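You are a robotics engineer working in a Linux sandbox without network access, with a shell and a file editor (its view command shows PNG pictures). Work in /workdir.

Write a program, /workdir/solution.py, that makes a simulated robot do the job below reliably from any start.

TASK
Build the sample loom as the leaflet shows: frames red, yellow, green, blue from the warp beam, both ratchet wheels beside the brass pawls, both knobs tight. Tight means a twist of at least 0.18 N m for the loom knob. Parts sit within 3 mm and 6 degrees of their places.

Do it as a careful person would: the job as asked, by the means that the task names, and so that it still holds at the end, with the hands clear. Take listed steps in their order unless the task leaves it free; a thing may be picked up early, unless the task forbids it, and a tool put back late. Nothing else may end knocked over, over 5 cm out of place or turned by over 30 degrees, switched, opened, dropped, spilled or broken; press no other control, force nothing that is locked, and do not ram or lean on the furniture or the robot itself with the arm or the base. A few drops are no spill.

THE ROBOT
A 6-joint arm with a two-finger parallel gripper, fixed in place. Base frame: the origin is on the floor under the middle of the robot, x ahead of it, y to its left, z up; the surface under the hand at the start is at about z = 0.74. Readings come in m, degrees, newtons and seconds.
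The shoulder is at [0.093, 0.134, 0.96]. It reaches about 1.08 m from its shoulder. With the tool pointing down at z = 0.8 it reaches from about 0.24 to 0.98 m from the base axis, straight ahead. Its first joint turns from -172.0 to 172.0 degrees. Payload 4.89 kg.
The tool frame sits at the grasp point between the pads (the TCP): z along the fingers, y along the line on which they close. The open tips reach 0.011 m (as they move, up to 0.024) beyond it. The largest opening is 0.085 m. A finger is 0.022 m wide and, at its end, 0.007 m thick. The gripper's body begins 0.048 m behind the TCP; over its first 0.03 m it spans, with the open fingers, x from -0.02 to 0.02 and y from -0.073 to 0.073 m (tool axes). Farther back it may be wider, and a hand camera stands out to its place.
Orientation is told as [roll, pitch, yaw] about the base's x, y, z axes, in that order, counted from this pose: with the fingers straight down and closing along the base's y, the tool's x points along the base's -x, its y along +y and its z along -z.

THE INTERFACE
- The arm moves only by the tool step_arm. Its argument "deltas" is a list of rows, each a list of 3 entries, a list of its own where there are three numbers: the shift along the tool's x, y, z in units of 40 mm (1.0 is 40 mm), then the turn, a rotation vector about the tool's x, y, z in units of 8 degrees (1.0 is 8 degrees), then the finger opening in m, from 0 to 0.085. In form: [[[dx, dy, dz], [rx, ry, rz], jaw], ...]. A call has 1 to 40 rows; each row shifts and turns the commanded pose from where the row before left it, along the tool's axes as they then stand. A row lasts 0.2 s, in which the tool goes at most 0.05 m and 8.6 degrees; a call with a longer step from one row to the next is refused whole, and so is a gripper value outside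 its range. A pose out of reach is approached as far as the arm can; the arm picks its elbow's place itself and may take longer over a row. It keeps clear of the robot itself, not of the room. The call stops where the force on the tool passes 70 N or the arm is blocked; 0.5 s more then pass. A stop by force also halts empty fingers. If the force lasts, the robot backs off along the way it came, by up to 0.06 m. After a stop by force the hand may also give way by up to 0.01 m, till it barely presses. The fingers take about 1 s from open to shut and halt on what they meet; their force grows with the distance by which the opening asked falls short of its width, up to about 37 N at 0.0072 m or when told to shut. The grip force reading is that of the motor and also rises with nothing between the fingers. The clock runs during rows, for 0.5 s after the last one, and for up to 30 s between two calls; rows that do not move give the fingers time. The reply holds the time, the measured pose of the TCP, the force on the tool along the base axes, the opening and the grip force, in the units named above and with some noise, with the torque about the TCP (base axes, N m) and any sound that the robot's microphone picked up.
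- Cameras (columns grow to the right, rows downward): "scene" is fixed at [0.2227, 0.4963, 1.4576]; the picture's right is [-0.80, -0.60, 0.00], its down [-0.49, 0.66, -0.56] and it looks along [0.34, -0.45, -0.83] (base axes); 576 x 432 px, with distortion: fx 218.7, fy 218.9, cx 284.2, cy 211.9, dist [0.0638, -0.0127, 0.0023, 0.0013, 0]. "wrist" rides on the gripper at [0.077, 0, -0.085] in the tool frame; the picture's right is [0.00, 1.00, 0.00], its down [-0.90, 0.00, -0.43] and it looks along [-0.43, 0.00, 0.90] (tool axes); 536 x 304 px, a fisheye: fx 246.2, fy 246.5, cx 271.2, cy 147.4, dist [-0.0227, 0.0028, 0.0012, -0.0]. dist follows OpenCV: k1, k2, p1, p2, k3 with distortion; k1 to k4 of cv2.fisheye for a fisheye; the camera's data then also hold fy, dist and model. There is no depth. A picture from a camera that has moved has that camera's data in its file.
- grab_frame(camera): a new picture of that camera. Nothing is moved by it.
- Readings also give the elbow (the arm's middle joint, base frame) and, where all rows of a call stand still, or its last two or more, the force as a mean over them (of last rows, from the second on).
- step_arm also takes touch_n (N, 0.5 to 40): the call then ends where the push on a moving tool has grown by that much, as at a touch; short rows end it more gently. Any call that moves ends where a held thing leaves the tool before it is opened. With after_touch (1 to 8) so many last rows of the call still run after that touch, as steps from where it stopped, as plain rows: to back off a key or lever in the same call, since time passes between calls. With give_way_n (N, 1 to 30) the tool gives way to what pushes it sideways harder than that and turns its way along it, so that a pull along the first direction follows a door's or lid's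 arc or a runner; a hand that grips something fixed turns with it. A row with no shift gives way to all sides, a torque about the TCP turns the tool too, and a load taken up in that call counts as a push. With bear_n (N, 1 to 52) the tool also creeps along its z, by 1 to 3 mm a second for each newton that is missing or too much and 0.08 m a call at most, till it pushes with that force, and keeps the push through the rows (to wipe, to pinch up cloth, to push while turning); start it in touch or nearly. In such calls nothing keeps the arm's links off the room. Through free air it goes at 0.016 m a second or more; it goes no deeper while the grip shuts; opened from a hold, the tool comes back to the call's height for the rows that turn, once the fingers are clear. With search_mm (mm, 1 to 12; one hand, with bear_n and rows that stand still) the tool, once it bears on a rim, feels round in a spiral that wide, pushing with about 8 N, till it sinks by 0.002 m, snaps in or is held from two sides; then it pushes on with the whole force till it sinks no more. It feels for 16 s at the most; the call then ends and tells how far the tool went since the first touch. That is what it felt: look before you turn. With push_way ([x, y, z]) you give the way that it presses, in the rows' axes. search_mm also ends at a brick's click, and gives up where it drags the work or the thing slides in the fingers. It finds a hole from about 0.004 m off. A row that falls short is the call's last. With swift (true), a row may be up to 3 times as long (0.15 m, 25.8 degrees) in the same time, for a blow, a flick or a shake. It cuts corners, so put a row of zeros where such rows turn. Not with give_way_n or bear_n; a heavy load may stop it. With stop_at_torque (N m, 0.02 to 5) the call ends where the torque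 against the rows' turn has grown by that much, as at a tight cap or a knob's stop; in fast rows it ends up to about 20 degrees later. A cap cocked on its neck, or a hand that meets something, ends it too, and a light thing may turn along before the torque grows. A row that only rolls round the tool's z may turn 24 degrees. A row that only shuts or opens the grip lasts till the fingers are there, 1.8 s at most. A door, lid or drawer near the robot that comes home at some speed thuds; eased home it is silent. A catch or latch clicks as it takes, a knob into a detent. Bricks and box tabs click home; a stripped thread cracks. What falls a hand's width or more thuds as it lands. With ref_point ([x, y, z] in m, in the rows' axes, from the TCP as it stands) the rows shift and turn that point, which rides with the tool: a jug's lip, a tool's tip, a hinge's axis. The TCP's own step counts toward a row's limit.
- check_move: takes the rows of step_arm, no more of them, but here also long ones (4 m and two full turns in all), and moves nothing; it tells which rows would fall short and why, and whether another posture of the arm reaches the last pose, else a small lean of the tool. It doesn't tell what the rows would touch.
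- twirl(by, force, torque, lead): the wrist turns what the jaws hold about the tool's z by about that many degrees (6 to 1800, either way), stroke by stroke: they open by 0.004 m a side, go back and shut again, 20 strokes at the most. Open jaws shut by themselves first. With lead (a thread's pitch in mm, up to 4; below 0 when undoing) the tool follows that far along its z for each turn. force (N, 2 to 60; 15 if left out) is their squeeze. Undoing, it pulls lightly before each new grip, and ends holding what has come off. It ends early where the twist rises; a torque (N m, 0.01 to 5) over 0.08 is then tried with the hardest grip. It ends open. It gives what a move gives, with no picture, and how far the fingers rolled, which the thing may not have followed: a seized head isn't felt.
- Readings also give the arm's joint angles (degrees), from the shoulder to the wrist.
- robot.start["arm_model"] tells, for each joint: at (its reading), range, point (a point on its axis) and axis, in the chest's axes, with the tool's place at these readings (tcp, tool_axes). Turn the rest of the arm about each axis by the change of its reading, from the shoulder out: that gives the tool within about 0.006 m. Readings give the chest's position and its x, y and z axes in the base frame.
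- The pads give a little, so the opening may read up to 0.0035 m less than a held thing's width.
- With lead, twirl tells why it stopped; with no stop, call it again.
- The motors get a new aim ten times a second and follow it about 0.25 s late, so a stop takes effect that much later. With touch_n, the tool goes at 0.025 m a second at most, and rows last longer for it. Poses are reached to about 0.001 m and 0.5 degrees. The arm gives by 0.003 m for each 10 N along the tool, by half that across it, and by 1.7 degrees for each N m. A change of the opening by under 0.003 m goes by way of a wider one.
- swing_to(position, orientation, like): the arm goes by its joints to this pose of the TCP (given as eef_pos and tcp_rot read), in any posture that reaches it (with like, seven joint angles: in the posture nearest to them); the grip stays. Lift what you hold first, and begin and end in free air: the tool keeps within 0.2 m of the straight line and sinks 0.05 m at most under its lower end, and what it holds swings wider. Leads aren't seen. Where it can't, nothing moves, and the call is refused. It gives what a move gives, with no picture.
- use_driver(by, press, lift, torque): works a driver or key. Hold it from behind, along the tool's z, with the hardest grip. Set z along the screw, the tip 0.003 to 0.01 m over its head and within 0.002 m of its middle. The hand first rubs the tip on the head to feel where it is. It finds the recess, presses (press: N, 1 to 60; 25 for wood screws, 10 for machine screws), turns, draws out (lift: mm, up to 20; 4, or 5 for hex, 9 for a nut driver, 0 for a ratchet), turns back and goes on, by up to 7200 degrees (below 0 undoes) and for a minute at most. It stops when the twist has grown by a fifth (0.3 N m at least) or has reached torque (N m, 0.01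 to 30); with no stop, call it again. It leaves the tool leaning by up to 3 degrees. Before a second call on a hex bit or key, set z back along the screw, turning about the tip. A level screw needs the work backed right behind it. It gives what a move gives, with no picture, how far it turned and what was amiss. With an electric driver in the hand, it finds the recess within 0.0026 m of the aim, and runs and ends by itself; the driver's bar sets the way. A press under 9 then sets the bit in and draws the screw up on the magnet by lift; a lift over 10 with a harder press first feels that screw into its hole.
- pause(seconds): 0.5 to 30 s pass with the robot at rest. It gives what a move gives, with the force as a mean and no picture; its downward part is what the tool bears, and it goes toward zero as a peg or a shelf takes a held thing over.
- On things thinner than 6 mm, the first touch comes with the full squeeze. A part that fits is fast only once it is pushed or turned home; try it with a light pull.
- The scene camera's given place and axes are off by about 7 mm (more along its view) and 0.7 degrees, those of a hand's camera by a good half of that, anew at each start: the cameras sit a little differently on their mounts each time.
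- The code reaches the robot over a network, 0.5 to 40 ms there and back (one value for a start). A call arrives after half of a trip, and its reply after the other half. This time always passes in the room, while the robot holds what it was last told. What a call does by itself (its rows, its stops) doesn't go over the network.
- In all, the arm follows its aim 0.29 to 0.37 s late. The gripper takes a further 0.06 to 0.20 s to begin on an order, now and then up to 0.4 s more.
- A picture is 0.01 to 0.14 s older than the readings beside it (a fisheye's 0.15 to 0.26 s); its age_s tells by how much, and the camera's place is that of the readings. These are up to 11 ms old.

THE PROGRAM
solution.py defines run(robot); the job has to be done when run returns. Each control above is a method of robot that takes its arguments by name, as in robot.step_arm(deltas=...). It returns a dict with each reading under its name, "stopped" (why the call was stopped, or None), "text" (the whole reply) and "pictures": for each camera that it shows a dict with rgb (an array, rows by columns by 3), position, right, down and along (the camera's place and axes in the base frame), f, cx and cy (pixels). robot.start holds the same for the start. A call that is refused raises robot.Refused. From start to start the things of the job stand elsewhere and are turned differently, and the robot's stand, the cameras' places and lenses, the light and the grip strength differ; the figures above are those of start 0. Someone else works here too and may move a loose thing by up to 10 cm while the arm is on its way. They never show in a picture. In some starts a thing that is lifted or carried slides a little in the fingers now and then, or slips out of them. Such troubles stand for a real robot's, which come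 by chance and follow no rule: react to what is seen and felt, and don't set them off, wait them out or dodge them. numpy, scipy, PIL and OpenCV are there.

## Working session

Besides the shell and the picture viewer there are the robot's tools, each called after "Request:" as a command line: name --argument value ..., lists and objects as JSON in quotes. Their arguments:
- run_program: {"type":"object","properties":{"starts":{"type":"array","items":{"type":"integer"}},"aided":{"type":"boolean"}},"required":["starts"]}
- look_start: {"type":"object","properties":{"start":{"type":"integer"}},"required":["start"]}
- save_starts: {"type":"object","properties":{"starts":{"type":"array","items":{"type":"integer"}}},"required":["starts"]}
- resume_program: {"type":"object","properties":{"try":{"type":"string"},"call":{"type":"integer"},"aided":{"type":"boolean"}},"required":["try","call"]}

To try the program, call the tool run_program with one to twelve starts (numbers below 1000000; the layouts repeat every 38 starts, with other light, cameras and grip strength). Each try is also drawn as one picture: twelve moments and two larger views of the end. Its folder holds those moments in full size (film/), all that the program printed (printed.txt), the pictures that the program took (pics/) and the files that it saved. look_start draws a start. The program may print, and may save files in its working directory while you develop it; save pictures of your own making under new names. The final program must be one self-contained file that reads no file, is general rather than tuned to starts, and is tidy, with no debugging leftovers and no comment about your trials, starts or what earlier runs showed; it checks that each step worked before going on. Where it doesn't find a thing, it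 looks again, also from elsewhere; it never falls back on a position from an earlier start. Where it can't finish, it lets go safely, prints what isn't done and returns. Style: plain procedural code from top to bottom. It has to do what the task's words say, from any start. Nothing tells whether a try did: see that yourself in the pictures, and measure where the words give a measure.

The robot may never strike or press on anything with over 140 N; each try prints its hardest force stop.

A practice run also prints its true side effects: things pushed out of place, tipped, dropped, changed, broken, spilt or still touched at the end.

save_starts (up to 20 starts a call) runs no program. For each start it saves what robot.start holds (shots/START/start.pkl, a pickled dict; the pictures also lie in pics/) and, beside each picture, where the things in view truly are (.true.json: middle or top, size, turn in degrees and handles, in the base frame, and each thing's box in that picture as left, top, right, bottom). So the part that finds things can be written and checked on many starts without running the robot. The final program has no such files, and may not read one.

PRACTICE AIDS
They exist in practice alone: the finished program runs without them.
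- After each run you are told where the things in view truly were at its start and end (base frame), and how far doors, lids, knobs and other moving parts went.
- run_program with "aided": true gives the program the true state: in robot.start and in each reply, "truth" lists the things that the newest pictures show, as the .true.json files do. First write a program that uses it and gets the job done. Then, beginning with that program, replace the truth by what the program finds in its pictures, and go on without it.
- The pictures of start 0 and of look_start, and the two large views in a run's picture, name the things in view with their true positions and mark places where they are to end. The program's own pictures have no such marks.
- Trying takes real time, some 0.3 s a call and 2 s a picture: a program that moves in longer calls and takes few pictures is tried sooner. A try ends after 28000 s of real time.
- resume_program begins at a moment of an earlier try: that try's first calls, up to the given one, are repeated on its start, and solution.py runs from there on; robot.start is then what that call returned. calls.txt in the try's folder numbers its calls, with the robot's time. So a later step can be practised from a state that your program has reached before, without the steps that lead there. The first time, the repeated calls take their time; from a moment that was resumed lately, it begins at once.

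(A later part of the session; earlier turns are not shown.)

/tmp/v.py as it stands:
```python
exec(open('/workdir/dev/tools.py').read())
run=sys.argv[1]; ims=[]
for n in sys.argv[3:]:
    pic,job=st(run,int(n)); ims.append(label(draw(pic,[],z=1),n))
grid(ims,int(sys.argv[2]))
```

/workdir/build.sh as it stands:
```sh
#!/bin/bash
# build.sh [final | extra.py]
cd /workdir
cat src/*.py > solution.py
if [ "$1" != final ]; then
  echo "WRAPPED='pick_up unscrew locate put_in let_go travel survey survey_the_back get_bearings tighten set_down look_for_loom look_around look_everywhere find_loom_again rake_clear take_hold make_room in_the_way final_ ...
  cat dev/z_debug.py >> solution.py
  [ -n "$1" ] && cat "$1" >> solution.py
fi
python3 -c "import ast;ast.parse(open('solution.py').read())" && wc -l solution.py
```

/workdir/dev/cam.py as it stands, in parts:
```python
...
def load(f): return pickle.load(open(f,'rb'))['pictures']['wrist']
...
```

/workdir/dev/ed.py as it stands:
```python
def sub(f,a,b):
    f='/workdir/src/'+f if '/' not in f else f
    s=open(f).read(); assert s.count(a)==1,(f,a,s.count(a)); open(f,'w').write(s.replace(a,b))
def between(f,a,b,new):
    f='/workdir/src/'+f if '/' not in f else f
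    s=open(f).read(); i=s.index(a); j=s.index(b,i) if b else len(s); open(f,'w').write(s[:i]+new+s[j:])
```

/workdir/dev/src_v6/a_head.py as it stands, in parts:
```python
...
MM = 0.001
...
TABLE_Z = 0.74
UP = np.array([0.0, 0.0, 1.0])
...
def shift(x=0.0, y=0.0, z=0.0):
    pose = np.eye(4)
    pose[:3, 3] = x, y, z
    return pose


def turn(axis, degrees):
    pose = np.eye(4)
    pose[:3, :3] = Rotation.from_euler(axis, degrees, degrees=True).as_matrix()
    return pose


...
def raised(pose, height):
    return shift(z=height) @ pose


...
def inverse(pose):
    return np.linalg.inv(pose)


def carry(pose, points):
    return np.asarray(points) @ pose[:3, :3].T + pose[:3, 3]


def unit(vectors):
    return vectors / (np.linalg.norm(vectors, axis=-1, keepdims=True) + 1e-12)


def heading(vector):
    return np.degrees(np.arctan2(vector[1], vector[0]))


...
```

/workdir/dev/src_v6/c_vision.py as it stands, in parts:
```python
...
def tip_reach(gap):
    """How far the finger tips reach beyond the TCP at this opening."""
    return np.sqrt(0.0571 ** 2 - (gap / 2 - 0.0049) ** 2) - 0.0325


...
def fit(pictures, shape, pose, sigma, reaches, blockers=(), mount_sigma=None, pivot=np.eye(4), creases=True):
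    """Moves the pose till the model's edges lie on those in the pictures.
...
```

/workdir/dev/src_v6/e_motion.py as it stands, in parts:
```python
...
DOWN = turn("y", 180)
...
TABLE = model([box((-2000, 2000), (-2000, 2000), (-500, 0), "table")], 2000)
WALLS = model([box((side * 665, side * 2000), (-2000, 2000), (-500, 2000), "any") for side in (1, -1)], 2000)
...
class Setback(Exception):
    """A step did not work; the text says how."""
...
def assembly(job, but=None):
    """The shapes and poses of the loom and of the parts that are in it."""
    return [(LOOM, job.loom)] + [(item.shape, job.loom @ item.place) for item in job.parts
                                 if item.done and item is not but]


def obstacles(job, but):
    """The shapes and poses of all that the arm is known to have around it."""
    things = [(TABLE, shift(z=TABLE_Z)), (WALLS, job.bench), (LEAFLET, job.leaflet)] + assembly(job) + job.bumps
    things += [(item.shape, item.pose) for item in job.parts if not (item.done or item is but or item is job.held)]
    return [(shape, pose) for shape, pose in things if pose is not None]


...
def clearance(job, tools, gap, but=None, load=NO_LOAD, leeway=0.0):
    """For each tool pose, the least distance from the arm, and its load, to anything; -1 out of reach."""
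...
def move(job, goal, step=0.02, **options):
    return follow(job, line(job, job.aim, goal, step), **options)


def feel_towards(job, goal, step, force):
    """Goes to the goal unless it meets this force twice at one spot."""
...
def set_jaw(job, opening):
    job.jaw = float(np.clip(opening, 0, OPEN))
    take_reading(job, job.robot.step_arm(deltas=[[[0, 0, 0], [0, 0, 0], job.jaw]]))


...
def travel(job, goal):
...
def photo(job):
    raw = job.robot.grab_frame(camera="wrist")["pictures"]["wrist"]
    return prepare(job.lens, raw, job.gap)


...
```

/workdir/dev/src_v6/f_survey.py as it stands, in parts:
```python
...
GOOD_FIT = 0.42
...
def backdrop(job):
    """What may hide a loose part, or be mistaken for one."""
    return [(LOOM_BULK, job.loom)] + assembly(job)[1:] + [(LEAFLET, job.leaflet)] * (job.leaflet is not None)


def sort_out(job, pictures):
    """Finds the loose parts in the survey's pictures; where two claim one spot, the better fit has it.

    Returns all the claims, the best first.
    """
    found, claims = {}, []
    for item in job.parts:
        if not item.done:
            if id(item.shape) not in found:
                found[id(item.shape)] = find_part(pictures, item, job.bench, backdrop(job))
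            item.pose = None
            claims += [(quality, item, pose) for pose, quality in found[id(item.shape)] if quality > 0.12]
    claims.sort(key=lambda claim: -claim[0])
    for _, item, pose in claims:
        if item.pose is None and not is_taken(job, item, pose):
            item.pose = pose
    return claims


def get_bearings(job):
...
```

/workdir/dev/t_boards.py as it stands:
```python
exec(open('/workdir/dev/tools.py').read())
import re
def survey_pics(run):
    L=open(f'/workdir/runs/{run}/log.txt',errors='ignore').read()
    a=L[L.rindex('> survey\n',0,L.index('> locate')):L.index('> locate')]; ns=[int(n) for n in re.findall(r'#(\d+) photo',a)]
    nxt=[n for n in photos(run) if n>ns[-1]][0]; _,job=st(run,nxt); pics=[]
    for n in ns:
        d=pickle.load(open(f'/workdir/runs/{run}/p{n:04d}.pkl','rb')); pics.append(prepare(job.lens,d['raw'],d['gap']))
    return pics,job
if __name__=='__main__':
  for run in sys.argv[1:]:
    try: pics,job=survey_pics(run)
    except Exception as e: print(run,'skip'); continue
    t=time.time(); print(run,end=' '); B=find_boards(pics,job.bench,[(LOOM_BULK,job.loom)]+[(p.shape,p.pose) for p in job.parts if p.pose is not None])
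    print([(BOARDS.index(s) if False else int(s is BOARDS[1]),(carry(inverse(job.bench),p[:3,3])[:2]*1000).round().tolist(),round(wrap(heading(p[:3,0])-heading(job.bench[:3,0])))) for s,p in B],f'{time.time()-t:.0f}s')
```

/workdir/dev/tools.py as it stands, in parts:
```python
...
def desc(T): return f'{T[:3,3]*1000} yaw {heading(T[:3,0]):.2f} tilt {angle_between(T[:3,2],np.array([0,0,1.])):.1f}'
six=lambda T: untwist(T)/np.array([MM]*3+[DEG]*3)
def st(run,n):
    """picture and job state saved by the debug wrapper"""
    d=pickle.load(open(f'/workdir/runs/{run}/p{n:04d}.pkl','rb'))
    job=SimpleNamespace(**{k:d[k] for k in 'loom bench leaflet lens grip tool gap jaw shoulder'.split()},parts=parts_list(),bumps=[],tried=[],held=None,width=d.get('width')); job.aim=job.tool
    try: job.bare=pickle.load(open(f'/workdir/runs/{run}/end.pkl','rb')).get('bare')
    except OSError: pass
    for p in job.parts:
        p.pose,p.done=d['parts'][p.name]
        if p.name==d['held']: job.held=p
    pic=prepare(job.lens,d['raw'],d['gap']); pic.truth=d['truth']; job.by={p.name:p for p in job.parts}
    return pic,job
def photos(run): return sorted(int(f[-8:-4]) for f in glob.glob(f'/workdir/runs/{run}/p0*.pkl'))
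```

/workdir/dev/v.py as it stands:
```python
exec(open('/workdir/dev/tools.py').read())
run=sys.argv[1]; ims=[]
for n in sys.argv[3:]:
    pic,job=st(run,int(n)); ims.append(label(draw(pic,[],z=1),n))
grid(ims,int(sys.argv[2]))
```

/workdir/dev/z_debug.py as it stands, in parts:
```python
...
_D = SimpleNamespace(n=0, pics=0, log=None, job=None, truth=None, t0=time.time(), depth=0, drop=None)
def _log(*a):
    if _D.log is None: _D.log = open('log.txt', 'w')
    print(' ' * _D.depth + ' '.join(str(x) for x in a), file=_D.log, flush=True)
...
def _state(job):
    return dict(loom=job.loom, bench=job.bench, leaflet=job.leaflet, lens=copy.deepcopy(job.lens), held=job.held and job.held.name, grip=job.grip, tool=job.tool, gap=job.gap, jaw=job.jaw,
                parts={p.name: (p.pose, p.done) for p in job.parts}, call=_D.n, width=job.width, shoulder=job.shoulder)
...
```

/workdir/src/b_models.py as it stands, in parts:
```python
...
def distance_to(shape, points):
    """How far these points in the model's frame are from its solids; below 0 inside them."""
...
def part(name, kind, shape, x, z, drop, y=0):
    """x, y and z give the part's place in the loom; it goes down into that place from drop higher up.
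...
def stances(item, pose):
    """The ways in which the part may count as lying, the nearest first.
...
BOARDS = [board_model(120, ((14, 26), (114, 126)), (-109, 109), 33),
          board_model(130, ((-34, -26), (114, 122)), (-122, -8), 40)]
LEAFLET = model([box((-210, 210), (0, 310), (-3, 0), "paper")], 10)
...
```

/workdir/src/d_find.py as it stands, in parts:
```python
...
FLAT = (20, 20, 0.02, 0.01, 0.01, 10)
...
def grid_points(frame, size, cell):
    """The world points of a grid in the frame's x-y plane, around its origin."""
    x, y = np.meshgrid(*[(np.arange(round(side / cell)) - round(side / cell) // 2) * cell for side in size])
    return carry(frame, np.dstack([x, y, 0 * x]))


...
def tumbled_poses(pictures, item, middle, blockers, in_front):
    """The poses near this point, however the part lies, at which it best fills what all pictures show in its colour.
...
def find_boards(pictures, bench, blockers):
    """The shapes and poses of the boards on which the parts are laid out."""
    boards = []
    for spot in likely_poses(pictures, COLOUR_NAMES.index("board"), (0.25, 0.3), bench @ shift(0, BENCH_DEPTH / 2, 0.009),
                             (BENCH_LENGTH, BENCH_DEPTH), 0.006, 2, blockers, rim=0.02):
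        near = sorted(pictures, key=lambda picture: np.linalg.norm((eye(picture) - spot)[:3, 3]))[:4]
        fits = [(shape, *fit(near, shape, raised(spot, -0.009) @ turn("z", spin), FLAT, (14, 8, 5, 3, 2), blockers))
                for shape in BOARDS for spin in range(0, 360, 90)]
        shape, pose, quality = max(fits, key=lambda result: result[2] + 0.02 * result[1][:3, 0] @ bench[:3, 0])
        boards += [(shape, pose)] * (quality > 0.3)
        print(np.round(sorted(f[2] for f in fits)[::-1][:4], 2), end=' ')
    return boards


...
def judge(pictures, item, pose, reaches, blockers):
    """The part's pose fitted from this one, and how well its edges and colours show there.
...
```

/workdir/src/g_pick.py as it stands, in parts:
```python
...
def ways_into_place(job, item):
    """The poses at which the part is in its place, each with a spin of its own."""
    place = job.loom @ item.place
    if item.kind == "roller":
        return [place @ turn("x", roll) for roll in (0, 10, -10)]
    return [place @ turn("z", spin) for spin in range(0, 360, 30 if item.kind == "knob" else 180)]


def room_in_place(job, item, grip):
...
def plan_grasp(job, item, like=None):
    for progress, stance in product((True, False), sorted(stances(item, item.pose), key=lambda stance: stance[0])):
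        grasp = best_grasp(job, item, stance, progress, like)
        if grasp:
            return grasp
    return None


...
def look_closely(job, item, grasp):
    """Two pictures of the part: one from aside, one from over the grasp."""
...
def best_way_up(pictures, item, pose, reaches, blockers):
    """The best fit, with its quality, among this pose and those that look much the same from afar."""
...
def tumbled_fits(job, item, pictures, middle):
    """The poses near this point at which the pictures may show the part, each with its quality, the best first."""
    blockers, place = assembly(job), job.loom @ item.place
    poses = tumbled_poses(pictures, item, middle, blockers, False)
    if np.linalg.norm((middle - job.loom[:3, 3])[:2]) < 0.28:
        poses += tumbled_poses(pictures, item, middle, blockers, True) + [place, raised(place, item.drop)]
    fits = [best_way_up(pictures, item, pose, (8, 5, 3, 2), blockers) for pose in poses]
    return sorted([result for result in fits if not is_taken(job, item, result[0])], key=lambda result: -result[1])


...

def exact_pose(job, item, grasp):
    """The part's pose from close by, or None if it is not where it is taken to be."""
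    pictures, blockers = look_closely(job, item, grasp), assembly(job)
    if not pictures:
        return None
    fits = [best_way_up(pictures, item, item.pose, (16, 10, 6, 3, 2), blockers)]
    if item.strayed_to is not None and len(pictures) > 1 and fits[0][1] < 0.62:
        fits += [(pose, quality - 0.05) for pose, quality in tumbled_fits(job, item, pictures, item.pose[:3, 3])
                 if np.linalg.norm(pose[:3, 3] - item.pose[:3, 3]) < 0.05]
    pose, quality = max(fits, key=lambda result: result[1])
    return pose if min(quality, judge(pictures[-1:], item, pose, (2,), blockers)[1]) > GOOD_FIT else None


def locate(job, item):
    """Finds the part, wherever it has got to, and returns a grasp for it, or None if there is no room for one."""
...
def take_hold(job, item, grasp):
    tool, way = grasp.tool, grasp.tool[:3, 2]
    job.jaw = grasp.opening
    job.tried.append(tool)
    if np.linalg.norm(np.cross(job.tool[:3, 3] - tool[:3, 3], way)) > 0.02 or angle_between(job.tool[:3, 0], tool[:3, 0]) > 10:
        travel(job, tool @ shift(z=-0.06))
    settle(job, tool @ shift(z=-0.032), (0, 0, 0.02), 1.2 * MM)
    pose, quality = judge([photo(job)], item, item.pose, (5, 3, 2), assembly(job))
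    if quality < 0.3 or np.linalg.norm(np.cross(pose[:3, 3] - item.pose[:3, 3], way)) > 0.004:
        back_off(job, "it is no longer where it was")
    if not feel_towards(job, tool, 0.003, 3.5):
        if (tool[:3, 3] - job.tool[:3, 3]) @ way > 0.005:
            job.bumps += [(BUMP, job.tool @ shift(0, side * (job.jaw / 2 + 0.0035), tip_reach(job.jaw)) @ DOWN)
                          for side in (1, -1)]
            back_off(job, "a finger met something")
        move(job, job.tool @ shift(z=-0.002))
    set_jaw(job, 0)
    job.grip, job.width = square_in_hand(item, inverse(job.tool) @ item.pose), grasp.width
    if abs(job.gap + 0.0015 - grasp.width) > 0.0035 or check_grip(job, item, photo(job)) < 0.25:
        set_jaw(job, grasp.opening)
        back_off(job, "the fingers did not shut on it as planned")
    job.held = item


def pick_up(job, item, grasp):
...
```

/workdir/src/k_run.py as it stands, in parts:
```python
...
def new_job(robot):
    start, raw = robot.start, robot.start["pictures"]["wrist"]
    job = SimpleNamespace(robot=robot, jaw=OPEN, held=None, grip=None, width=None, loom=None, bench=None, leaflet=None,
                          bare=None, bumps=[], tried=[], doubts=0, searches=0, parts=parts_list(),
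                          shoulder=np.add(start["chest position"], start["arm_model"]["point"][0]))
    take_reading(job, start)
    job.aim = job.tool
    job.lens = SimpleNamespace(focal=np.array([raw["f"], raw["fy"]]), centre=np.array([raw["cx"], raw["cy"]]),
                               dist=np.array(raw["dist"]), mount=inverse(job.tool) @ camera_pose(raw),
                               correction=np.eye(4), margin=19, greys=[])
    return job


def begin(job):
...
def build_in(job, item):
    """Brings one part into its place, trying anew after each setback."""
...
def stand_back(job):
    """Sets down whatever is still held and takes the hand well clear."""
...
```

```bash
cd /workdir && export OMP_NUM_THREADS=1 && grep -n "Setback\|> make_room\|> rake\|> look_\|grasp None" runs/027_start25/log.txt | head -60; cat runs/027_start25/printed.txt | head -30; python3 dev/v.py 027_start25 2 361 363 372 374
```

```text
2: > look_for_loom
491: !! Setback pick_up it slipped out of the fingers
494: > look_around reed
628:  !! Setback take_hold it is no longer where it was
629: !! Setback pick_up it is no longer where it was
643: > look_around back cross beam
683:  !! Setback take_hold the fingers did not shut on it as planned
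684: !! Setback pick_up the fingers did not shut on it as planned
711:  !! Setback take_hold a finger met something
712: !! Setback pick_up a finger met something
739:  !! Setback take_hold it is no longer where it was
740: !! Setback pick_up it is no longer where it was
767:  !! Setback take_hold a finger met something
768: !! Setback pick_up a finger met something
796:  !! Setback take_hold the fingers did not shut on it as planned
797: !! Setback pick_up the fingers did not shut on it as planned
835:  !! Setback take_hold the fingers did not shut on it as planned
836: !! Setback pick_up the fingers did not shut on it as planned
854: > look_around back cross beam
869: grasp None
881: grasp None
884:> make_room back cross beam
889:  grasp None
892: > rake_clear back cross beam
893:  !! Setback rake_clear there is no room to take it
894: !! Setback make_room there is no room to take it
897: grasp None
909: grasp None
912:> make_room back cross beam
917:  grasp None
920: > rake_clear back cross beam
921:  !! Setback rake_clear there is no room to take it
922: !! Setback make_room there is no room to take it
925: grasp None
937: grasp None
940:> make_room back cross beam
945:  grasp None
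948: > rake_clear back cross beam
949:  !! Setback rake_clear there is no room to take it
950: !! Setback make_room there is no room to take it
953: grasp None
965: grasp None
968:> make_room back cross beam
973:  grasp None
976: > rake_clear back cross beam
977:  !! Setback rake_clear there is no room to take it
978: !! Setback make_room there is no room to take it
981: grasp None
993: grasp None
996:> make_room back cross beam
1001:  grasp None
1004: > rake_clear back cross beam
1005:  !! Setback rake_clear there is no room to take it
1006: !! Setback make_room there is no room to take it
1009: grasp None
1021: grasp None
1024:> make_room back cross beam
1029:  grasp None
1032: > rake_clear back cross beam
1033:  !! Setback rake_clear there is no room to take it
reed: it slipped out of the fingers
back cross beam: it is no longer where it was
back cross beam: the fingers did not shut on it as planned
back cross beam: a finger met something
back cross beam: it is no longer where it was
back cross beam: a finger met something
back cross beam: the fingers did not shut on it as planned
back cross beam: the fingers did not shut on it as planned
back cross beam: there is no room to take it
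back cross beam: there is no room to take it
back cross beam: there is no room to take it
back cross beam: there is no room to take it
back cross beam: there is no room to take it
back cross beam: there is no room to take it
back cross beam: there is no room to take it
Stopped: the back cross beam could not be put in.
Not done: back cross beam, front cross beam, castle board, first knob, second knob.
```

View /tmp/a.png

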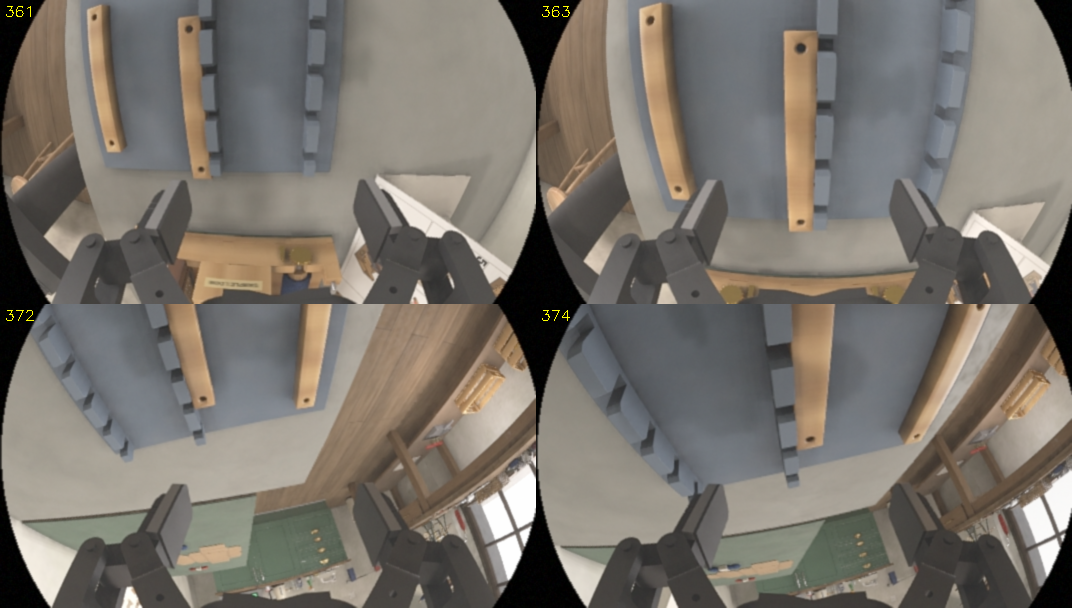

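```bash
cd /workdir && export OMP_NUM_THREADS=1 && cp -r src dev/src_v7 && cat > /tmp/e.py <<'EOF'
exec(open('/workdir/dev/ed.py').read())
sub('d_find.py',"""        print(np.round(sorted(f[2] for f in fits)[::-1][:4], 2), end=' ')
""","")
sub('e_motion.py','''def obstacles(job, but):
    """The shapes and poses of all that the arm is known to have around it."""
    things = [(TABLE, shift(z=TABLE_Z)), (WALLS, job.bench), (LEAFLET, job.leaflet)] + assembly(job) + job.bumps
    things += [(item.shape, item.pose) for item in job.parts if not (item.done or item is but or item is job.held)]
    return [(shape, pose) for shape, pose in things if pose is not None]
''','''def scenery(job):
    """The assembly, and the slotted walls of the boards."""
    return assembly(job) + [(shape.walls, pose) for shape, pose in job.boards]


def lying_about(job, but=None):
    """The shapes and poses of the loose parts."""
    return [(item.shape, item.pose) for item in job.parts
            if not (item.done or item is but or item is job.held or item.pose is None)]


def obstacles(job, but):
    """The shapes and poses of all that the arm is known to have around it."""
    room = [(TABLE, shift(z=TABLE_Z)), (WALLS, job.bench), (LEAFLET, job.leaflet)]
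    return [(shape, pose) for shape, pose in room if pose is not None] + scenery(job) + lying_about(job, but) + job.bumps
''')
sub('f_survey.py','''            item.pose = pose
    return claims
''','''            item.pose = pose
    job.boards = find_boards(pictures, job.bench, backdrop(job) + lying_about(job))
    return claims
''')
sub('f_survey.py','''    """Finds the loose parts in the survey's pictures; where two claim one spot, the better fit has it.

    Returns all the claims, the best first.''','''    """Finds the loose parts and their boards; where two parts claim one spot, the better fit has it.

    Returns all the claims, the best first.''')
sub('k_run.py','bare=None, bumps=[],','bare=None, boards=[], bumps=[],')
EOF
python3 /tmp/e.py
sed -i "s/return dict(loom=job.loom, bench=job.bench,/return dict(boards=[(int(s is BOARDS[1]), p) for s, p in job.boards], loom=job.loom, bench=job.bench,/" dev/z_debug.py
sed -i "s/width=d.get('width')); job.aim=job.tool/width=d.get('width'),boards=[(BOARDS[i],p) for i,p in d.get('boards',[])],searches=0,doubts=0); job.aim=job.tool/" dev/tools.py
cat > dev/t_boards2.py <<'EOF'
exec(open('/workdir/dev/t_boards.py').read().split("if __name__")[0])
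# replay of all close looks with and without the walls
for run in sys.argv[1:]:
    pics,job0=survey_pics(run)
    B=find_boards(pics,job0.bench,backdrop(job0)+lying_about(job0))
    pickle.dump([(int(s is BOARDS[1]),p) for s,p in B],open(f'/workdir/runs/{run}/boards.pkl','wb'))
    L=open(f'/workdir/runs/{run}/log.txt',errors='ignore').read()
    print(run,len(B))
    for m in re.finditer(r'> locate ([^\n]*)\n(.*?)(?=\n> )',L,re.S):
        ns=[int(n) for n in re.findall(r'#(\d+) photo',m.group(2))]
        if len(ns)!=2: continue
        ps=[st(run,n) for n in ns]; job=ps[-1][1]; pics=[p for p,_ in ps]; item=job.by[m.group(1)]
        if item.pose is None: continue
        t=time.time(); out=[]
        for s,p in B:
            if np.linalg.norm((p-item.pose)[:2,3])<0.22:
                q,k=fit(pics,s,p,(10,10,.02,.01,.01,4),(12,8,5,3,2),assembly(job)+lying_about(job))
                out.append(f'q {k:.2f} d {six(inverse(p)@q)[[0,1,5]]}')
        t=time.time()-t
        a=best_way_up(pics,item,item.pose,(16,10,6,3,2),assembly(job)); job.boards=B
        b=best_way_up(pics,item,item.pose,(16,10,6,3,2),scenery(job))
        print(f' {item.name[:14]:14} {ns[0]} q {a[1]:.2f} {b[1]:.2f} d {np.linalg.norm((a[0]-b[0])[:3,3])*1000:.1f}',out,f'{t:.1f}s')
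EOF
python3 dev/t_boards2.py 027_start25 > /tmp/o1.txt & python3 dev/t_boards2.py 027_start21 > /tmp/o2.txt; wait; cat /tmp/o1.txt /tmp/o2.txt
```

```text
027_start25 2
 warp beam      32 q 0.78 0.79 d 0.0 ['q 0.60 d [ 1.85 -0.42 -0.08]'] 0.3s
 take-up roller 72 q 0.77 0.83 d 0.1 ['q 0.57 d [3.07 1.33 0.74]'] 0.4s
 red heddle fra 95 q 0.81 0.83 d 0.1 ['q 0.45 d [ 0.46 -0.41  0.14]'] 0.4s
 yellow heddle  121 q 0.75 0.77 d 0.0 ['q 0.56 d [-0.55 -0.28  0.07]'] 0.4s
 green heddle f 152 q 0.86 0.88 d 0.0 ['q 0.62 d [-0.34 -0.12 -0.08]'] 0.4s
 blue heddle fr 203 q 0.87 0.88 d 0.0 ['q 0.67 d [-0.52 -0.25 -0.06]'] 0.4s
 reed           263 q 0.61 0.63 d 0.0 ['q 0.72 d [-0.47 -0.1  -0.03]'] 0.4s
 reed rail      304 q 0.92 0.92 d 0.0 ['q 0.57 d [ 1.24 -0.25 -0.  ]'] 0.4s
 back cross bea 329 q 0.91 0.91 d 0.0 ['q 0.57 d [ 0.89 -0.52  0.27]'] 0.4s
 back cross bea 361 q 0.67 0.76 d 7.2 ['q 0.54 d [-1.81 -6.35 -0.4 ]'] 0.4s
 back cross bea 372 q 0.61 0.61 d 0.0 ['q 0.53 d [ 2.58 -8.14 -0.14]'] 0.4s
 back cross bea 380 q 0.72 0.72 d 0.0 ['q 0.62 d [-0.08 -7.6  -0.53]'] 0.4s
 back cross bea 391 q 0.78 0.78 d 0.0 ['q 0.56 d [ 0.99 -8.67 -0.35]'] 0.4s
 back cross bea 404 q 0.65 0.65 d 0.0 ['q 0.30 d [-1.57 -0.79 -1.05]'] 0.4s
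 back cross bea 438 q 0.84 0.84 d 0.0 ['q 0.40 d [ 0.54 -3.61 -0.6 ]'] 0.3s
 back cross bea 442 q 0.85 0.85 d 0.0 ['q 0.40 d [ 0.43 -1.92 -0.58]'] 0.3s
 back cross bea 446 q 0.84 0.84 d 0.0 ['q 0.40 d [ 0.65 -3.29 -0.57]'] 0.3s
 back cross bea 450 q 0.71 0.71 d 0.0 ['q 0.36 d [ 0.1   0.59 -0.62]'] 0.3s
 back cross bea 454 q 0.83 0.83 d 0.0 ['q 0.40 d [ 0.34 -5.49 -0.59]'] 0.3s
 back cross bea 458 q 0.84 0.84 d 0.0 ['q 0.42 d [ 0.44 -2.66 -0.58]'] 0.3s
027_start21 2
 warp beam      32 q 0.69 0.71 d 0.0 ['q 0.67 d [-0.46 -0.45 -0.31]'] 0.2s
 take-up roller 55 q 0.84 0.84 d 0.0 ['q 0.55 d [-4.31 -0.01 -0.03]'] 0.2s
 red heddle fra 79 q 0.78 0.81 d 0.0 ['q 0.55 d [-0.64  1.07  0.04]'] 0.3s
 yellow heddle  102 q 0.77 0.79 d 0.0 ['q 0.63 d [-1.22  1.13  0.01]'] 0.3s
 green heddle f 126 q 0.86 0.88 d 0.0 ['q 0.62 d [-0.73 -0.08  0.07]'] 0.3s
 blue heddle fr 152 q 0.89 0.90 d 0.0 ['q 0.69 d [-1.64  0.03 -0.01]'] 0.3s
 reed           179 q 0.61 0.62 d 0.1 ['q 0.72 d [-1.41  0.31 -0.04]'] 0.3s
 reed rail      212 q 0.71 0.71 d 0.0 ['q 0.74 d [-0.22  0.38 -0.03]'] 0.3s
 back cross bea 238 q 0.80 0.80 d 0.0 ['q 0.82 d [-1.47  0.47  0.  ]'] 0.3s
 front cross be 283 q 0.88 0.88 d 0.0 ['q 0.69 d [ 0.27 -0.42  0.2 ]'] 0.3s
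 castle board   308 q 0.95 0.95 d 0.0 ['q 0.65 d [-0.07 -1.23  0.01]'] 0.3s
 first knob     333 q 0.82 0.82 d 0.0 ['q 0.82 d [ 0.45 -0.78 -0.  ]'] 0.3s
 second knob    361 q 0.72 0.72 d 0.0 ['q 0.74 d [-0.01 -0.3  -0.11]'] 0.3s
```

```bash
cd /workdir && export OMP_NUM_THREADS=1 && cat > src/i_room.py <<'EOF'
# ---------------------------------------------------------------- making room

def is_in_the_way(job, item, other):
    """Whether this other part alone keeps the hand from the part."""
    if other is item or other.done or other.pose is None or np.linalg.norm((other.pose - item.pose)[:3, 3]) > 0.15:
        return False
    pose, other.pose = other.pose, None
    grasp = plan_grasp(job, item)
    other.pose = pose
    return grasp is not None


def freeing_steps(job, item):
    """Short level steps that keep the part on the bench, first those that take it farthest from other things."""
    steps = np.array([carry(item.pose @ turn("z", 0), (0, 0, 0)) * 0 for _ in range(0)]).reshape(-1, 3)
    return steps
EOF
cat > src/i_room.py <<'EOF'
# ---------------------------------------------------------------- making room

def is_in_the_way(job, item, other):
    """Whether this other part alone keeps the hand from the part."""
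    if other is item or other.done or other.pose is None or np.linalg.norm((other.pose - item.pose)[:3, 3]) > 0.15:
        return False
    pose, other.pose = other.pose, None
    grasp = plan_grasp(job, item)
    other.pose = pose
    return grasp is not None


def freeing_steps(job, item):
    """Short level steps that keep the part on the bench, first those that take it farthest from other things."""
    steps = np.array([carry(turn("z", heading(item.pose[:3, 0]) + yaw), (0.05, 0, 0)) for yaw in range(0, 360, 15)])
    depths = carry(inverse(job.bench), item.pose[:3, 3] + steps)[:, 1]
    steps = steps[depths > min(0.06, depths.mean() - MM)]
    points = carry(item.pose, item.shape.points[::5])
    swept = np.vstack([points + share * step for step in steps for share in (0.3, 0.6, 1)])
    room = np.min([distance_to(shape, carry(inverse(pose), swept)) for shape, pose in obstacles(job, item)[1:]], axis=0)
    room = room.reshape(len(steps), -1)
    merit = np.minimum(room, 0.06).mean(axis=1) + np.minimum(room.min(axis=1), 0.02)
    return steps[np.argsort(-merit)[:len(steps) // 2 + 2]]


def raking_tool(job, item, step):
    """A pose of the shut fingers behind the part from which they can draw it by this step, or None."""
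    top = carry(item.pose, item.shape.points)[:, 2].max()
    levels = [shift(*item.pose[:2, 3], max(top - depth, TABLE_Z + 0.004)) for depth in (0.006, 0.016)]
    tips = np.vstack([grid_points(level, (0.22, 0.22), 0.003).reshape(-1, 3) for level in levels])
    away = [distance_to(item.shape, carry(inverse(item.pose), tips + share * step)) for share in (0, 0.15, 0.3, 0.45)]
    tips = tips[(away[0] > 0.008) & (np.min(away, axis=0) < -0.002)]
    leans = [turn("z", heading(step) + yaw) @ turn("xy", lean) @ DOWN @ shift(z=-tip_reach(0))
             for yaw in range(0, 360, 90) for lean in ((0, 0), (25, 0), (-25, 0), (0, 25), (0, -25))]
    tools = np.array([shift(*tip) @ lean for tip in tips[::len(tips) // 300 + 1] for lean in leans]).reshape(-1, 4, 4)
    room = np.min([clearance(job, tools @ shift(z=-back), 0) for back in (0, 0.02, 0.06)]
                  + [clearance(job, shift(*share * step) @ tools, 0, item) for share in (0.5, 1)], axis=0)
    tools, room = tools[room > 0.0015], room[room > 0.0015]
    askew = np.linalg.norm(np.cross(tools[:, :3, 3] - item.pose[:3, 3], unit(step)), axis=1)
    return tools[(np.minimum(room, 0.004) - 0.01 * askew).argmax()] if len(tools) else None


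def rake_clear(job, item):
    """Reaches behind the part with shut fingers and draws it to where it has more room."""
    job.bumps = []
    for step in freeing_steps(job, item):
        tool = raking_tool(job, item, step)
        if tool is not None:
            break
    else:
        raise Setback("there is no room to take it")
    set_jaw(job, 0)
    travel(job, tool @ shift(z=-0.06))
    item.pose, item.strayed_to = None, item.pose[:3, 3] + step
    if not feel_towards(job, tool, 0.002, 3.5):
        move(job, job.tool @ shift(z=-0.002))
    move(job, shift(*step) @ job.aim, 0.002, touch_n=8)
    move(job, shift(*-0.1 * step) @ job.aim @ shift(z=-0.06))


def make_room(job, item):
    """Takes away what keeps the hand from the part, or else draws the part out."""
    for other in job.parts:
        if is_in_the_way(job, item, other):
            grasp = locate(job, other)
            if item.pose is None or plan_grasp(job, item):
                return
            if grasp:
                return pick_up(job, other, grasp)
    rake_clear(job, item)


EOF
cat > /tmp/e.py <<'EOF'
exec(open('/workdir/dev/ed.py').read())
sub('g_pick.py','''    blockers, place = assembly(job), job.loom @ item.place
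    poses = tumbled_poses(pictures, item, middle, blockers, False)
    if np.linalg.norm((middle - job.loom[:3, 3])[:2]) < 0.28:
        poses += tumbled_poses(pictures, item, middle, blockers, True) + [place, raised(place, item.drop)]
    fits = [best_way_up(pictures, item, pose, (8, 5, 3, 2), blockers) for pose in poses]
''','''    place = job.loom @ item.place
    poses = tumbled_poses(pictures, item, middle, assembly(job), False)
    if np.linalg.norm((middle - job.loom[:3, 3])[:2]) < 0.28:
        poses += tumbled_poses(pictures, item, middle, assembly(job), True) + [place, raised(place, item.drop)]
    fits = [best_way_up(pictures, item, pose, (8, 5, 3, 2), scenery(job)) for pose in poses]
''')
sub('g_pick.py','''def exact_pose(job, item, grasp):
    """The part's pose from close by, or None if it is not where it is taken to be."""
    pictures, blockers = look_closely(job, item, grasp), assembly(job)
    if not pictures:
        return None
    fits = [best_way_up(pictures, item, item.pose, (16, 10, 6, 3, 2), blockers)]
''','''def check_boards(job, pictures, point):
    """Measures anew where the boards near this point lie."""
    for index, (shape, pose) in enumerate(job.boards):
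        if np.linalg.norm(pose[:2, 3] - point[:2]) < 0.22:
            pose, quality = fit(pictures, shape, pose, FLAT, (12, 8, 5, 3, 2), assembly(job) + lying_about(job))
            if quality > GOOD_FIT:
                job.boards[index] = shape, pose


def exact_pose(job, item, grasp):
    """The part's pose from close by, or None if it is not where it is taken to be."""
    pictures = look_closely(job, item, grasp)
    if not pictures:
        return None
    check_boards(job, pictures, item.pose[:3, 3])
    fits = [best_way_up(pictures, item, item.pose, (16, 10, 6, 3, 2), scenery(job))]
''')
sub('g_pick.py','''judge(pictures[-1:], item, pose, (2,), blockers)[1])''','''judge(pictures[-1:], item, pose, (2,), scenery(job))[1])''')
sub('g_pick.py','''judge([photo(job)], item, item.pose, (5, 3, 2), assembly(job))''','''judge([photo(job)], item, item.pose, (5, 3, 2), scenery(job))''')
EOF
python3 /tmp/e.py; sed -i 's/make_room in_the_way/make_room/' build.sh
cat > dev/t_plan.py <<'EOF'
exec(open('/workdir/dev/t_boards.py').read().split("if __name__")[0])
# grasps planned with and without the walls
for run in sys.argv[1:]:
    pics,job0=survey_pics(run)
    B=find_boards(pics,job0.bench,backdrop(job0)+lying_about(job0))
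    pickle.dump([(int(s is BOARDS[1]),p) for s,p in B],open(f'/workdir/runs/{run}/boards.pkl','wb'))
    L=open(f'/workdir/runs/{run}/log.txt',errors='ignore').read()
    print(run,len(B)); seen=set()
    for m in re.finditer(r'> pick_up ([^\n]*)\n(.*?)(?=\n> )',L,re.S):
        ns=[int(n) for n in re.findall(r'#(\d+) photo',m.group(2))]
        if not ns or m.group(1) in seen: continue
        seen.add(m.group(1))
        pic,job=st(run,ns[0]); item=job.by[m.group(1)]
        a=plan_grasp(job,item); job.boards=B; b=plan_grasp(job,item)
        f=lambda r: None if r is None else f'{six(inverse(stances(item, item.pose)[0][1]) @ r.tool @ DOWN)} open {r.opening*1000:.0f} {r.direct}'
        if f(a)!=f(b): print(' ',item.name,f(a),'->',f(b))
EOF
python3 dev/t_plan.py 027_start2{0,1,2,3} > /tmp/o1.txt & python3 dev/t_plan.py 027_start2{4,5,6,7,8} > /tmp/o2.txt; wait; cat /tmp/o1.txt /tmp/o2.txt
```

```text
027_start20 2
027_start21 2
027_start22 2
027_start23 2
027_start24 2
027_start25 2
027_start26 2
027_start27 2
027_start28 2
```

```bash
cd /workdir && export OMP_NUM_THREADS=1 && cat > /tmp/t.py <<'EOF'
exec(open('/workdir/dev/tools.py').read())
run='027_start25'
for a,b in ((361,363),(380,382),(438,440)):
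    ns=photos(run); b=ns[ns.index(a)+1]
    p1,_=st(run,a); p2,job=st(run,b); job.boards=[(BOARDS[i],p) for i,p in pickle.load(open(f'/workdir/runs/{run}/boards.pkl','rb'))]
    item=job.by['back cross beam']; pics=[p1,p2]
    check_boards(job,pics,item.pose[:3,3])
    item.pose,q=best_way_up(pics,item,item.pose,(16,10,6,3,2),scenery(job))
    bp=[p for s,p in job.boards if s is BOARDS[0]][0]
    print(a,q,'in board',desc(inverse(bp)@item.pose),'twin',desc(inverse(bp)@job.by['front cross beam'].pose))
    t=time.time(); r=plan_grasp(job,item); print('grasp',r and (six(inverse(item.pose)@r.tool@DOWN),r.opening,r.direct),f'{time.time()-t:.0f}s')
    for step in freeing_steps(job,item):
        t=time.time(); tool=raking_tool(job,item,step)
        print(' step',(step@item.pose[:3,:3]*1000).round(),None if tool is None else six(inverse(item.pose)@tool@shift(z=tip_reach(0))@DOWN),f'{time.time()-t:.0f}s')
        if tool is not None: break
    item.pose=shift(*step)@item.pose
    t=time.time(); r=plan_grasp(job,item); print('grasp after',r and (six(inverse(item.pose)@r.tool@DOWN),r.opening,r.direct),f'{time.time()-t:.0f}s')
EOF
python3 /tmp/t.py
```

```text
361 0.9610070372087927 in board [33.45  2.83 15.88] yaw 0.20 tilt 0.4 twin [   2.84 -103.61   17.38] yaw 0.49 tilt 0.1
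grasp None 19s
 step [  0. -50.   0.] [82.68 30.86  3.03 19.95 19.95 88.38] 6s
grasp after (array([-8.  ,  0.  , 17.72,  0.  , -0.  ,  0.  ]), np.float64(0.041999999999999996), True) 0s
380 0.6497360176761199 in board [32.17  3.6  20.01] yaw 0.39 tilt 1.5 twin [   1.32 -102.36   17.38] yaw 0.62 tilt 0.1
grasp None 18s
 step [ -0. -50.  -0.] None 6s
 step [ 13. -48.  -0.] None 5s
 step [-13. -48.   0.] [88.37 23.72  2.94 22.3  17.63 73.49] 5s
grasp after (array([  8.  ,  -0.  ,  17.72,   0.  ,   0.  , 180.  ]), np.float64(0.041999999999999996), True) 0s
438 0.8356999437669201 in board [  -1.08 -120.92   15.58] yaw -179.70 tilt 1.0 twin [   0.9  -102.2    17.38] yaw 0.69 tilt 0.1
grasp None 18s
 step [-48.  13.   1.] [102.5    0.94  -7.28  37.13  -4.55 161.05] 1s
grasp after (array([-55.  ,   0.  ,  17.72,  -0.  ,  -0.  ,  -0.  ]), np.float64(0.041999999999999996), True) 2s
```

```bash
cd /workdir && cat dev/x9.py dev/x10.py dev/x8.py | head -150
```

```text
def knob_trials(job, rng):
    global NUDGES
    board, knob = job.parts[10], job.parts[11]
    build_in(job, board); end = job.reading['time'] + 560
    for size in (0.9, 1.3, 1.7, 1.1, 2.1, 1.5, 0.5, 1.9, 1.3, 2.5, 1.1, 1.7):
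        if job.reading['time'] > end: break
        try:
            if not job.held:
                grasp = locate(job, knob)
                if grasp is None: break
                pick_up(job, knob, grasp)
                if not grasp.direct: set_down(job, knob); continue
            a = rng.uniform(0, 6.28); NUDGES = np.array([(size * np.cos(a), size * np.sin(a)), (0, 0), (0, 0)])
            _log('=== trial', size, NUDGES[0]); put_in(job, knob)
            _log('=== down', _six(inverse(job.loom @ knob.place) @ job.tool @ job.grip)); photo(job)
            job.held = None; twirl(job, 240); photo(job); z = job.tool[2, 3]; set_jaw(job, 0)
            free = feel_towards(job, raised(job.aim, 0.016), 0.0012, 5)
            _log('=== free', free, job.gap)
            if not free:
                take_reading(job, job.robot.twirl(by=-600, force=15, lead=-1)); job.aim = job.tool; set_jaw(job, 0)
                if not feel_towards(job, raised(job.aim, 0.016), 0.0012, 5): _log('=== STUCK'); let_go(job, knob); break
            if job.gap > 0.02: job.held = knob; check_grip(job, knob, photo(job))
            else: knob.pose, knob.strayed_to = None, job.tool[:3, 3]
        except Setback as e: _log('=== setback', e)
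def dev_run(robot):
    global plan_grasp
    job = new_job(robot); begin(job); rng = np.random.default_rng(int(job.lens.focal[0] * 1000))
    near = lambda x, y: np.linalg.norm(job.loom[:2, 3] - (x, y)) < 0.008
    if near(0.453, -0.457) or near(0.439, -0.642):
        build_in(job, job.parts[0])
        if near(0.453, -0.457) and abs(job.lens.focal[0] - F57) > 1e-3:
            locate(job, job.parts[1]); rake_clear(job, job.parts[1])
        for i in (1, 10, 11): build_in(job, job.parts[i])
    else:
        knob_trials(job, rng)
    stand_back(job)
F57 = 246.2
def torque_test(job, limit=0.3, most=40):
    set_jaw(job, 0); take_reading(job, job.robot.pause(seconds=0.5))
    take_reading(job, job.robot.step_arm(deltas=[[[0, 0, 0], [0, 0, 0.25], 0.0]] * (most // 2), stop_at_torque=limit)); job.aim = job.tool
    take_reading(job, job.robot.pause(seconds=0.5)); photo(job); set_jaw(job, 0.04)
def dev_run(robot):
    job = new_job(robot); begin(job)
    build_in(job, job.parts[10])
    for k, knob in enumerate(job.parts[11:]):
        for _ in range(4):
            try:
                if job.held: set_down(job, job.held)
                grasp = locate(job, knob); pick_up(job, knob, grasp)
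                if grasp.direct: put_in(job, knob); break
            except Setback as e: _log('=== setback', e)
        else: continue
        photo(job); job.held = None; z0 = job.tool.copy()
        if k == 0:
            _log('=== pull first'); move(job, raised(job.aim, 0.0012)); take_reading(job, job.robot.pause(seconds=0.5))
        else:
            _log('=== hand high'); twirl(job, 100); move(job, raised(job.aim, 0.005))
        for _ in range(4):
            felt = twirl(job, 700); photo(job); _log('=== twirl', felt, (job.tool - z0)[2, 3] * 1000)
            if felt or job.gap < 0.03 or job.tool[2, 3] > z0[2, 3] + 0.0085: break
        set_jaw(job, 0.042); feel_towards(job, raised(z0, -0.005), 0.002, 5)
        _log('=== good grip'); felt = twirl(job, 100); photo(job); _log('=== twirl', felt)
        torque_test(job)
        job.held = knob; let_go(job, knob); knob.done = True
    stand_back(job)
def dev_run(robot):
    job=new_job(robot); begin(job); rng=np.random.default_rng(int(abs(job.loom[0,3])*1e6)); res=[]
    globals()['print']=lambda *a,**k: _log(*a,'' ) if 'file' not in k else __import__('builtins').print(*a,**k)
    for item in job.parts:
        d=_D.drop=int(rng.integers(4,36)) if rng.random()<(0.7 if item.kind=='knob' else 0.45) else None; _log('=== drop',item.name,d or 0)
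        try: build_in(job,item); res.append('+' if d else '.')
        except Setback as e:
            res.append('F' if d else 'f'); _log('=== FAILED',item.name)
            stand_back(job); photo(job)
            if item.name=='castle board': break
    stand_back(job); __import__('builtins').print(''.join(res))
```

```bash
cd /workdir && export OMP_NUM_THREADS=1 && cat > /tmp/t.py <<'EOF'
exec(open('/workdir/dev/tools.py').read())
for run in ['027_start20','027_start23','027_start25']:
    B=pickle.load(open(f'/workdir/runs/{run}/boards.pkl','rb')); ns=[n for n in photos(run) if n>30]
    _,job=st(run,ns[0]); print(run,[(i,carry(inverse(job.bench),p[:3,3])[:2].round(2)) for i,p in B])
    for it in job.parts:
        if it.pose is None: continue
        i,p=min(B,key=lambda b:np.linalg.norm((b[1]-it.pose)[:2,3])); r=inverse(p)@it.pose
        print('  ',it.name[:12],i,(r[:3,3]*1000).round(),round(heading(r[:3,0])))
EOF
python3 /tmp/t.py; grep -h -A3 "no longer where" runs/027_start2*/log.txt | grep "> locate" | sort | uniq -c; for r in runs/027_start2*; do echo $r; cat $r/printed.txt | head -5; done
```

```text
027_start20 [(1, array([0.32, 0.22])), (0, array([-0.32,  0.2 ]))]
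   warp beam 1 [-99.  44.  32.] 90
   take-up roll 1 [263.  68.  15.] -116
   red heddle f 0 [43. 70. 53.] 90
   yellow heddl 0 [-89.  71.  51.] 89
   green heddle 0 [88. 70. 53.] 90
   blue heddle  0 [-45.  71.  52.] 90
   reed 0 [-0. 70. 44.] 90
   reed rail 1 [29. 44. 17.] 90
   back cross b 0 [  21. -131.   17.] 152
   front cross  0 [ 23. -29.  16.] 6
   castle board 1 [96. 44. 14.] 90
   first knob 1 [198. -85.   9.] 27
   second knob 1 [ -13. -127.   18.] -139
027_start23 [(1, array([0.32, 0.2 ])), (0, array([-0.31,  0.18]))]
   warp beam 1 [-99.  45.  31.] 90
   take-up roll 1 [-29.  45.  32.] 90
   red heddle f 0 [43. 70. 53.] 90
   yellow heddl 0 [-89.  71.  51.] 90
   green heddle 0 [87. 70. 52.] 90
   blue heddle  0 [-45.  71.  51.] 90
   reed 0 [-1. 71. 44.] 90
   reed rail 1 [ 39. 125.  15.] 79
   back cross b 0 [ -1. -50.  17.] 0
   front cross  0 [  -1. -109.   16.] 0
   castle board 1 [205.   8.   3.] 52
   first knob 1 [ -60. -185.    8.] 113
   second knob 1 [ 85. -78.  17.] 48
027_start25 [(1, array([0.32, 0.2 ])), (0, array([-0.31,  0.2 ]))]
   warp beam 1 [-97.  44.  33.] 90
   take-up roll 1 [-27.  44.  33.] 90
   red heddle f 0 [43. 70. 53.] 90
   yellow heddl 0 [-89.  70.  52.] 90
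   green heddle 0 [88. 70. 53.] 90
   blue heddle  0 [-44.  70.  52.] 90
   reed 0 [-0. 70. 45.] 90
   reed rail 1 [ 27. -29.  15.] 93
   back cross b 0 [ -0. -50.  18.] 0
   front cross  0 [   0. -110.   17.] 0
   castle board 1 [110. 101.  14.] 105
   first knob 1 [  88. -112.   16.] 124
   second knob 1 [ -43. -105.   17.] -87
      2 > locate back cross beam
      1 > locate castle board
      1 > locate front cross beam
      1 > locate reed rail
runs/027_start20
The loom is built.
runs/027_start21
back cross beam: it slipped out of the fingers
The loom is built.
runs/027_start22
The loom is built.
runs/027_start23
second knob: it slipped out of the fingers
The loom is built.
runs/027_start24
take-up roller: it slipped out of the fingers
reed rail: it slipped out of the fingers
back cross beam: it slipped out of the fingers
front cross beam: it is no longer where it was
The loom is built.
runs/027_start25
reed: it slipped out of the fingers
back cross beam: it is no longer where it was
back cross beam: the fingers did not shut on it as planned
back cross beam: a finger met something
back cross beam: it is no longer where it was
runs/027_start26
red heddle frame: it does not go in as it is held
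The loom is built.
runs/027_start27
castle board: it is no longer where it was
The loom is built.
runs/027_start28
yellow heddle frame: it slipped out of the fingers
reed rail: it is no longer where it was
reed rail: it slipped out of the fingers
back cross beam: it slipped out of the fingers
The loom is built.
```

```bash
cd /workdir && export OMP_NUM_THREADS=1 && cat > dev/x11.py <<'EOF'
def shove(job, item, rng):
    if locate(job, item) is None: return
    pts = carry(item.pose, item.shape.points[::5]); old = item.pose; options = []
    for yaw in range(0, 360, 15):
        d = carry(turn('z', heading(item.pose[:3, 0]) + yaw), (1, 0, 0))
        for size in np.arange(0.015, 0.101, 0.005):
            room = min(distance_to(s, carry(inverse(p), pts + d * size + UP * 0.004)).min() for s, p in obstacles(job, item)[1:])
            if room < 0:
                if size > 0.016 and carry(inverse(job.bench), old[:3, 3] + d * size)[1] > 0.06: options.append((size * rng.uniform(0.6, 1.6), d, size))
                break
    for _, d, size in sorted(options, key=lambda o: o[0])[:4]:
        tool = raking_tool(job, item, d * 0.04)
        if tool is None: continue
        _log('=== shove', item.name, d * size * 1000)
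        set_jaw(job, 0); travel(job, tool @ shift(z=-0.06))
        if not feel_towards(job, tool, 0.002, 3.5): move(job, job.tool @ shift(z=-0.002))
        move(job, shift(*d * (size + 0.012)) @ job.aim, 0.002, touch_n=4)
        move(job, shift(*-0.005 * d) @ job.aim @ shift(z=-0.06)); return True
def dev_run(robot):
    job = new_job(robot); begin(job); rng = np.random.default_rng(int(abs(job.loom[0, 3]) * 1e6)); res = []
    globals()['print'] = lambda *a, **k: _log(*a, '') if 'file' not in k else __import__('builtins').print(*a, **k)
    for i in (8, 7, 10, 11, 9, 12):
        item = job.parts[i]
        if time.time() - _D.t0 > 1700: break
        try: d = shove(job, item, rng)
        except Setback as e: d = None; _log('=== shove failed', e)
        try: build_in(job, item); res.append('+' if d else '.')
        except Setback as e:
            res.append('F' if d else 'f'); _log('=== FAILED', item.name); break
    if job.parts[11].done:
        knob = job.parts[11]; knob.done, knob.loose = False, True; _log('=== unscrew test')
        try: build_in(job, knob); res.append('U')
        except Setback as e: res.append('u')
    stand_back(job); __import__('builtins').print(''.join(res))
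EOF
./build.sh dev/x11.py
```

```text
1866 solution.py
```

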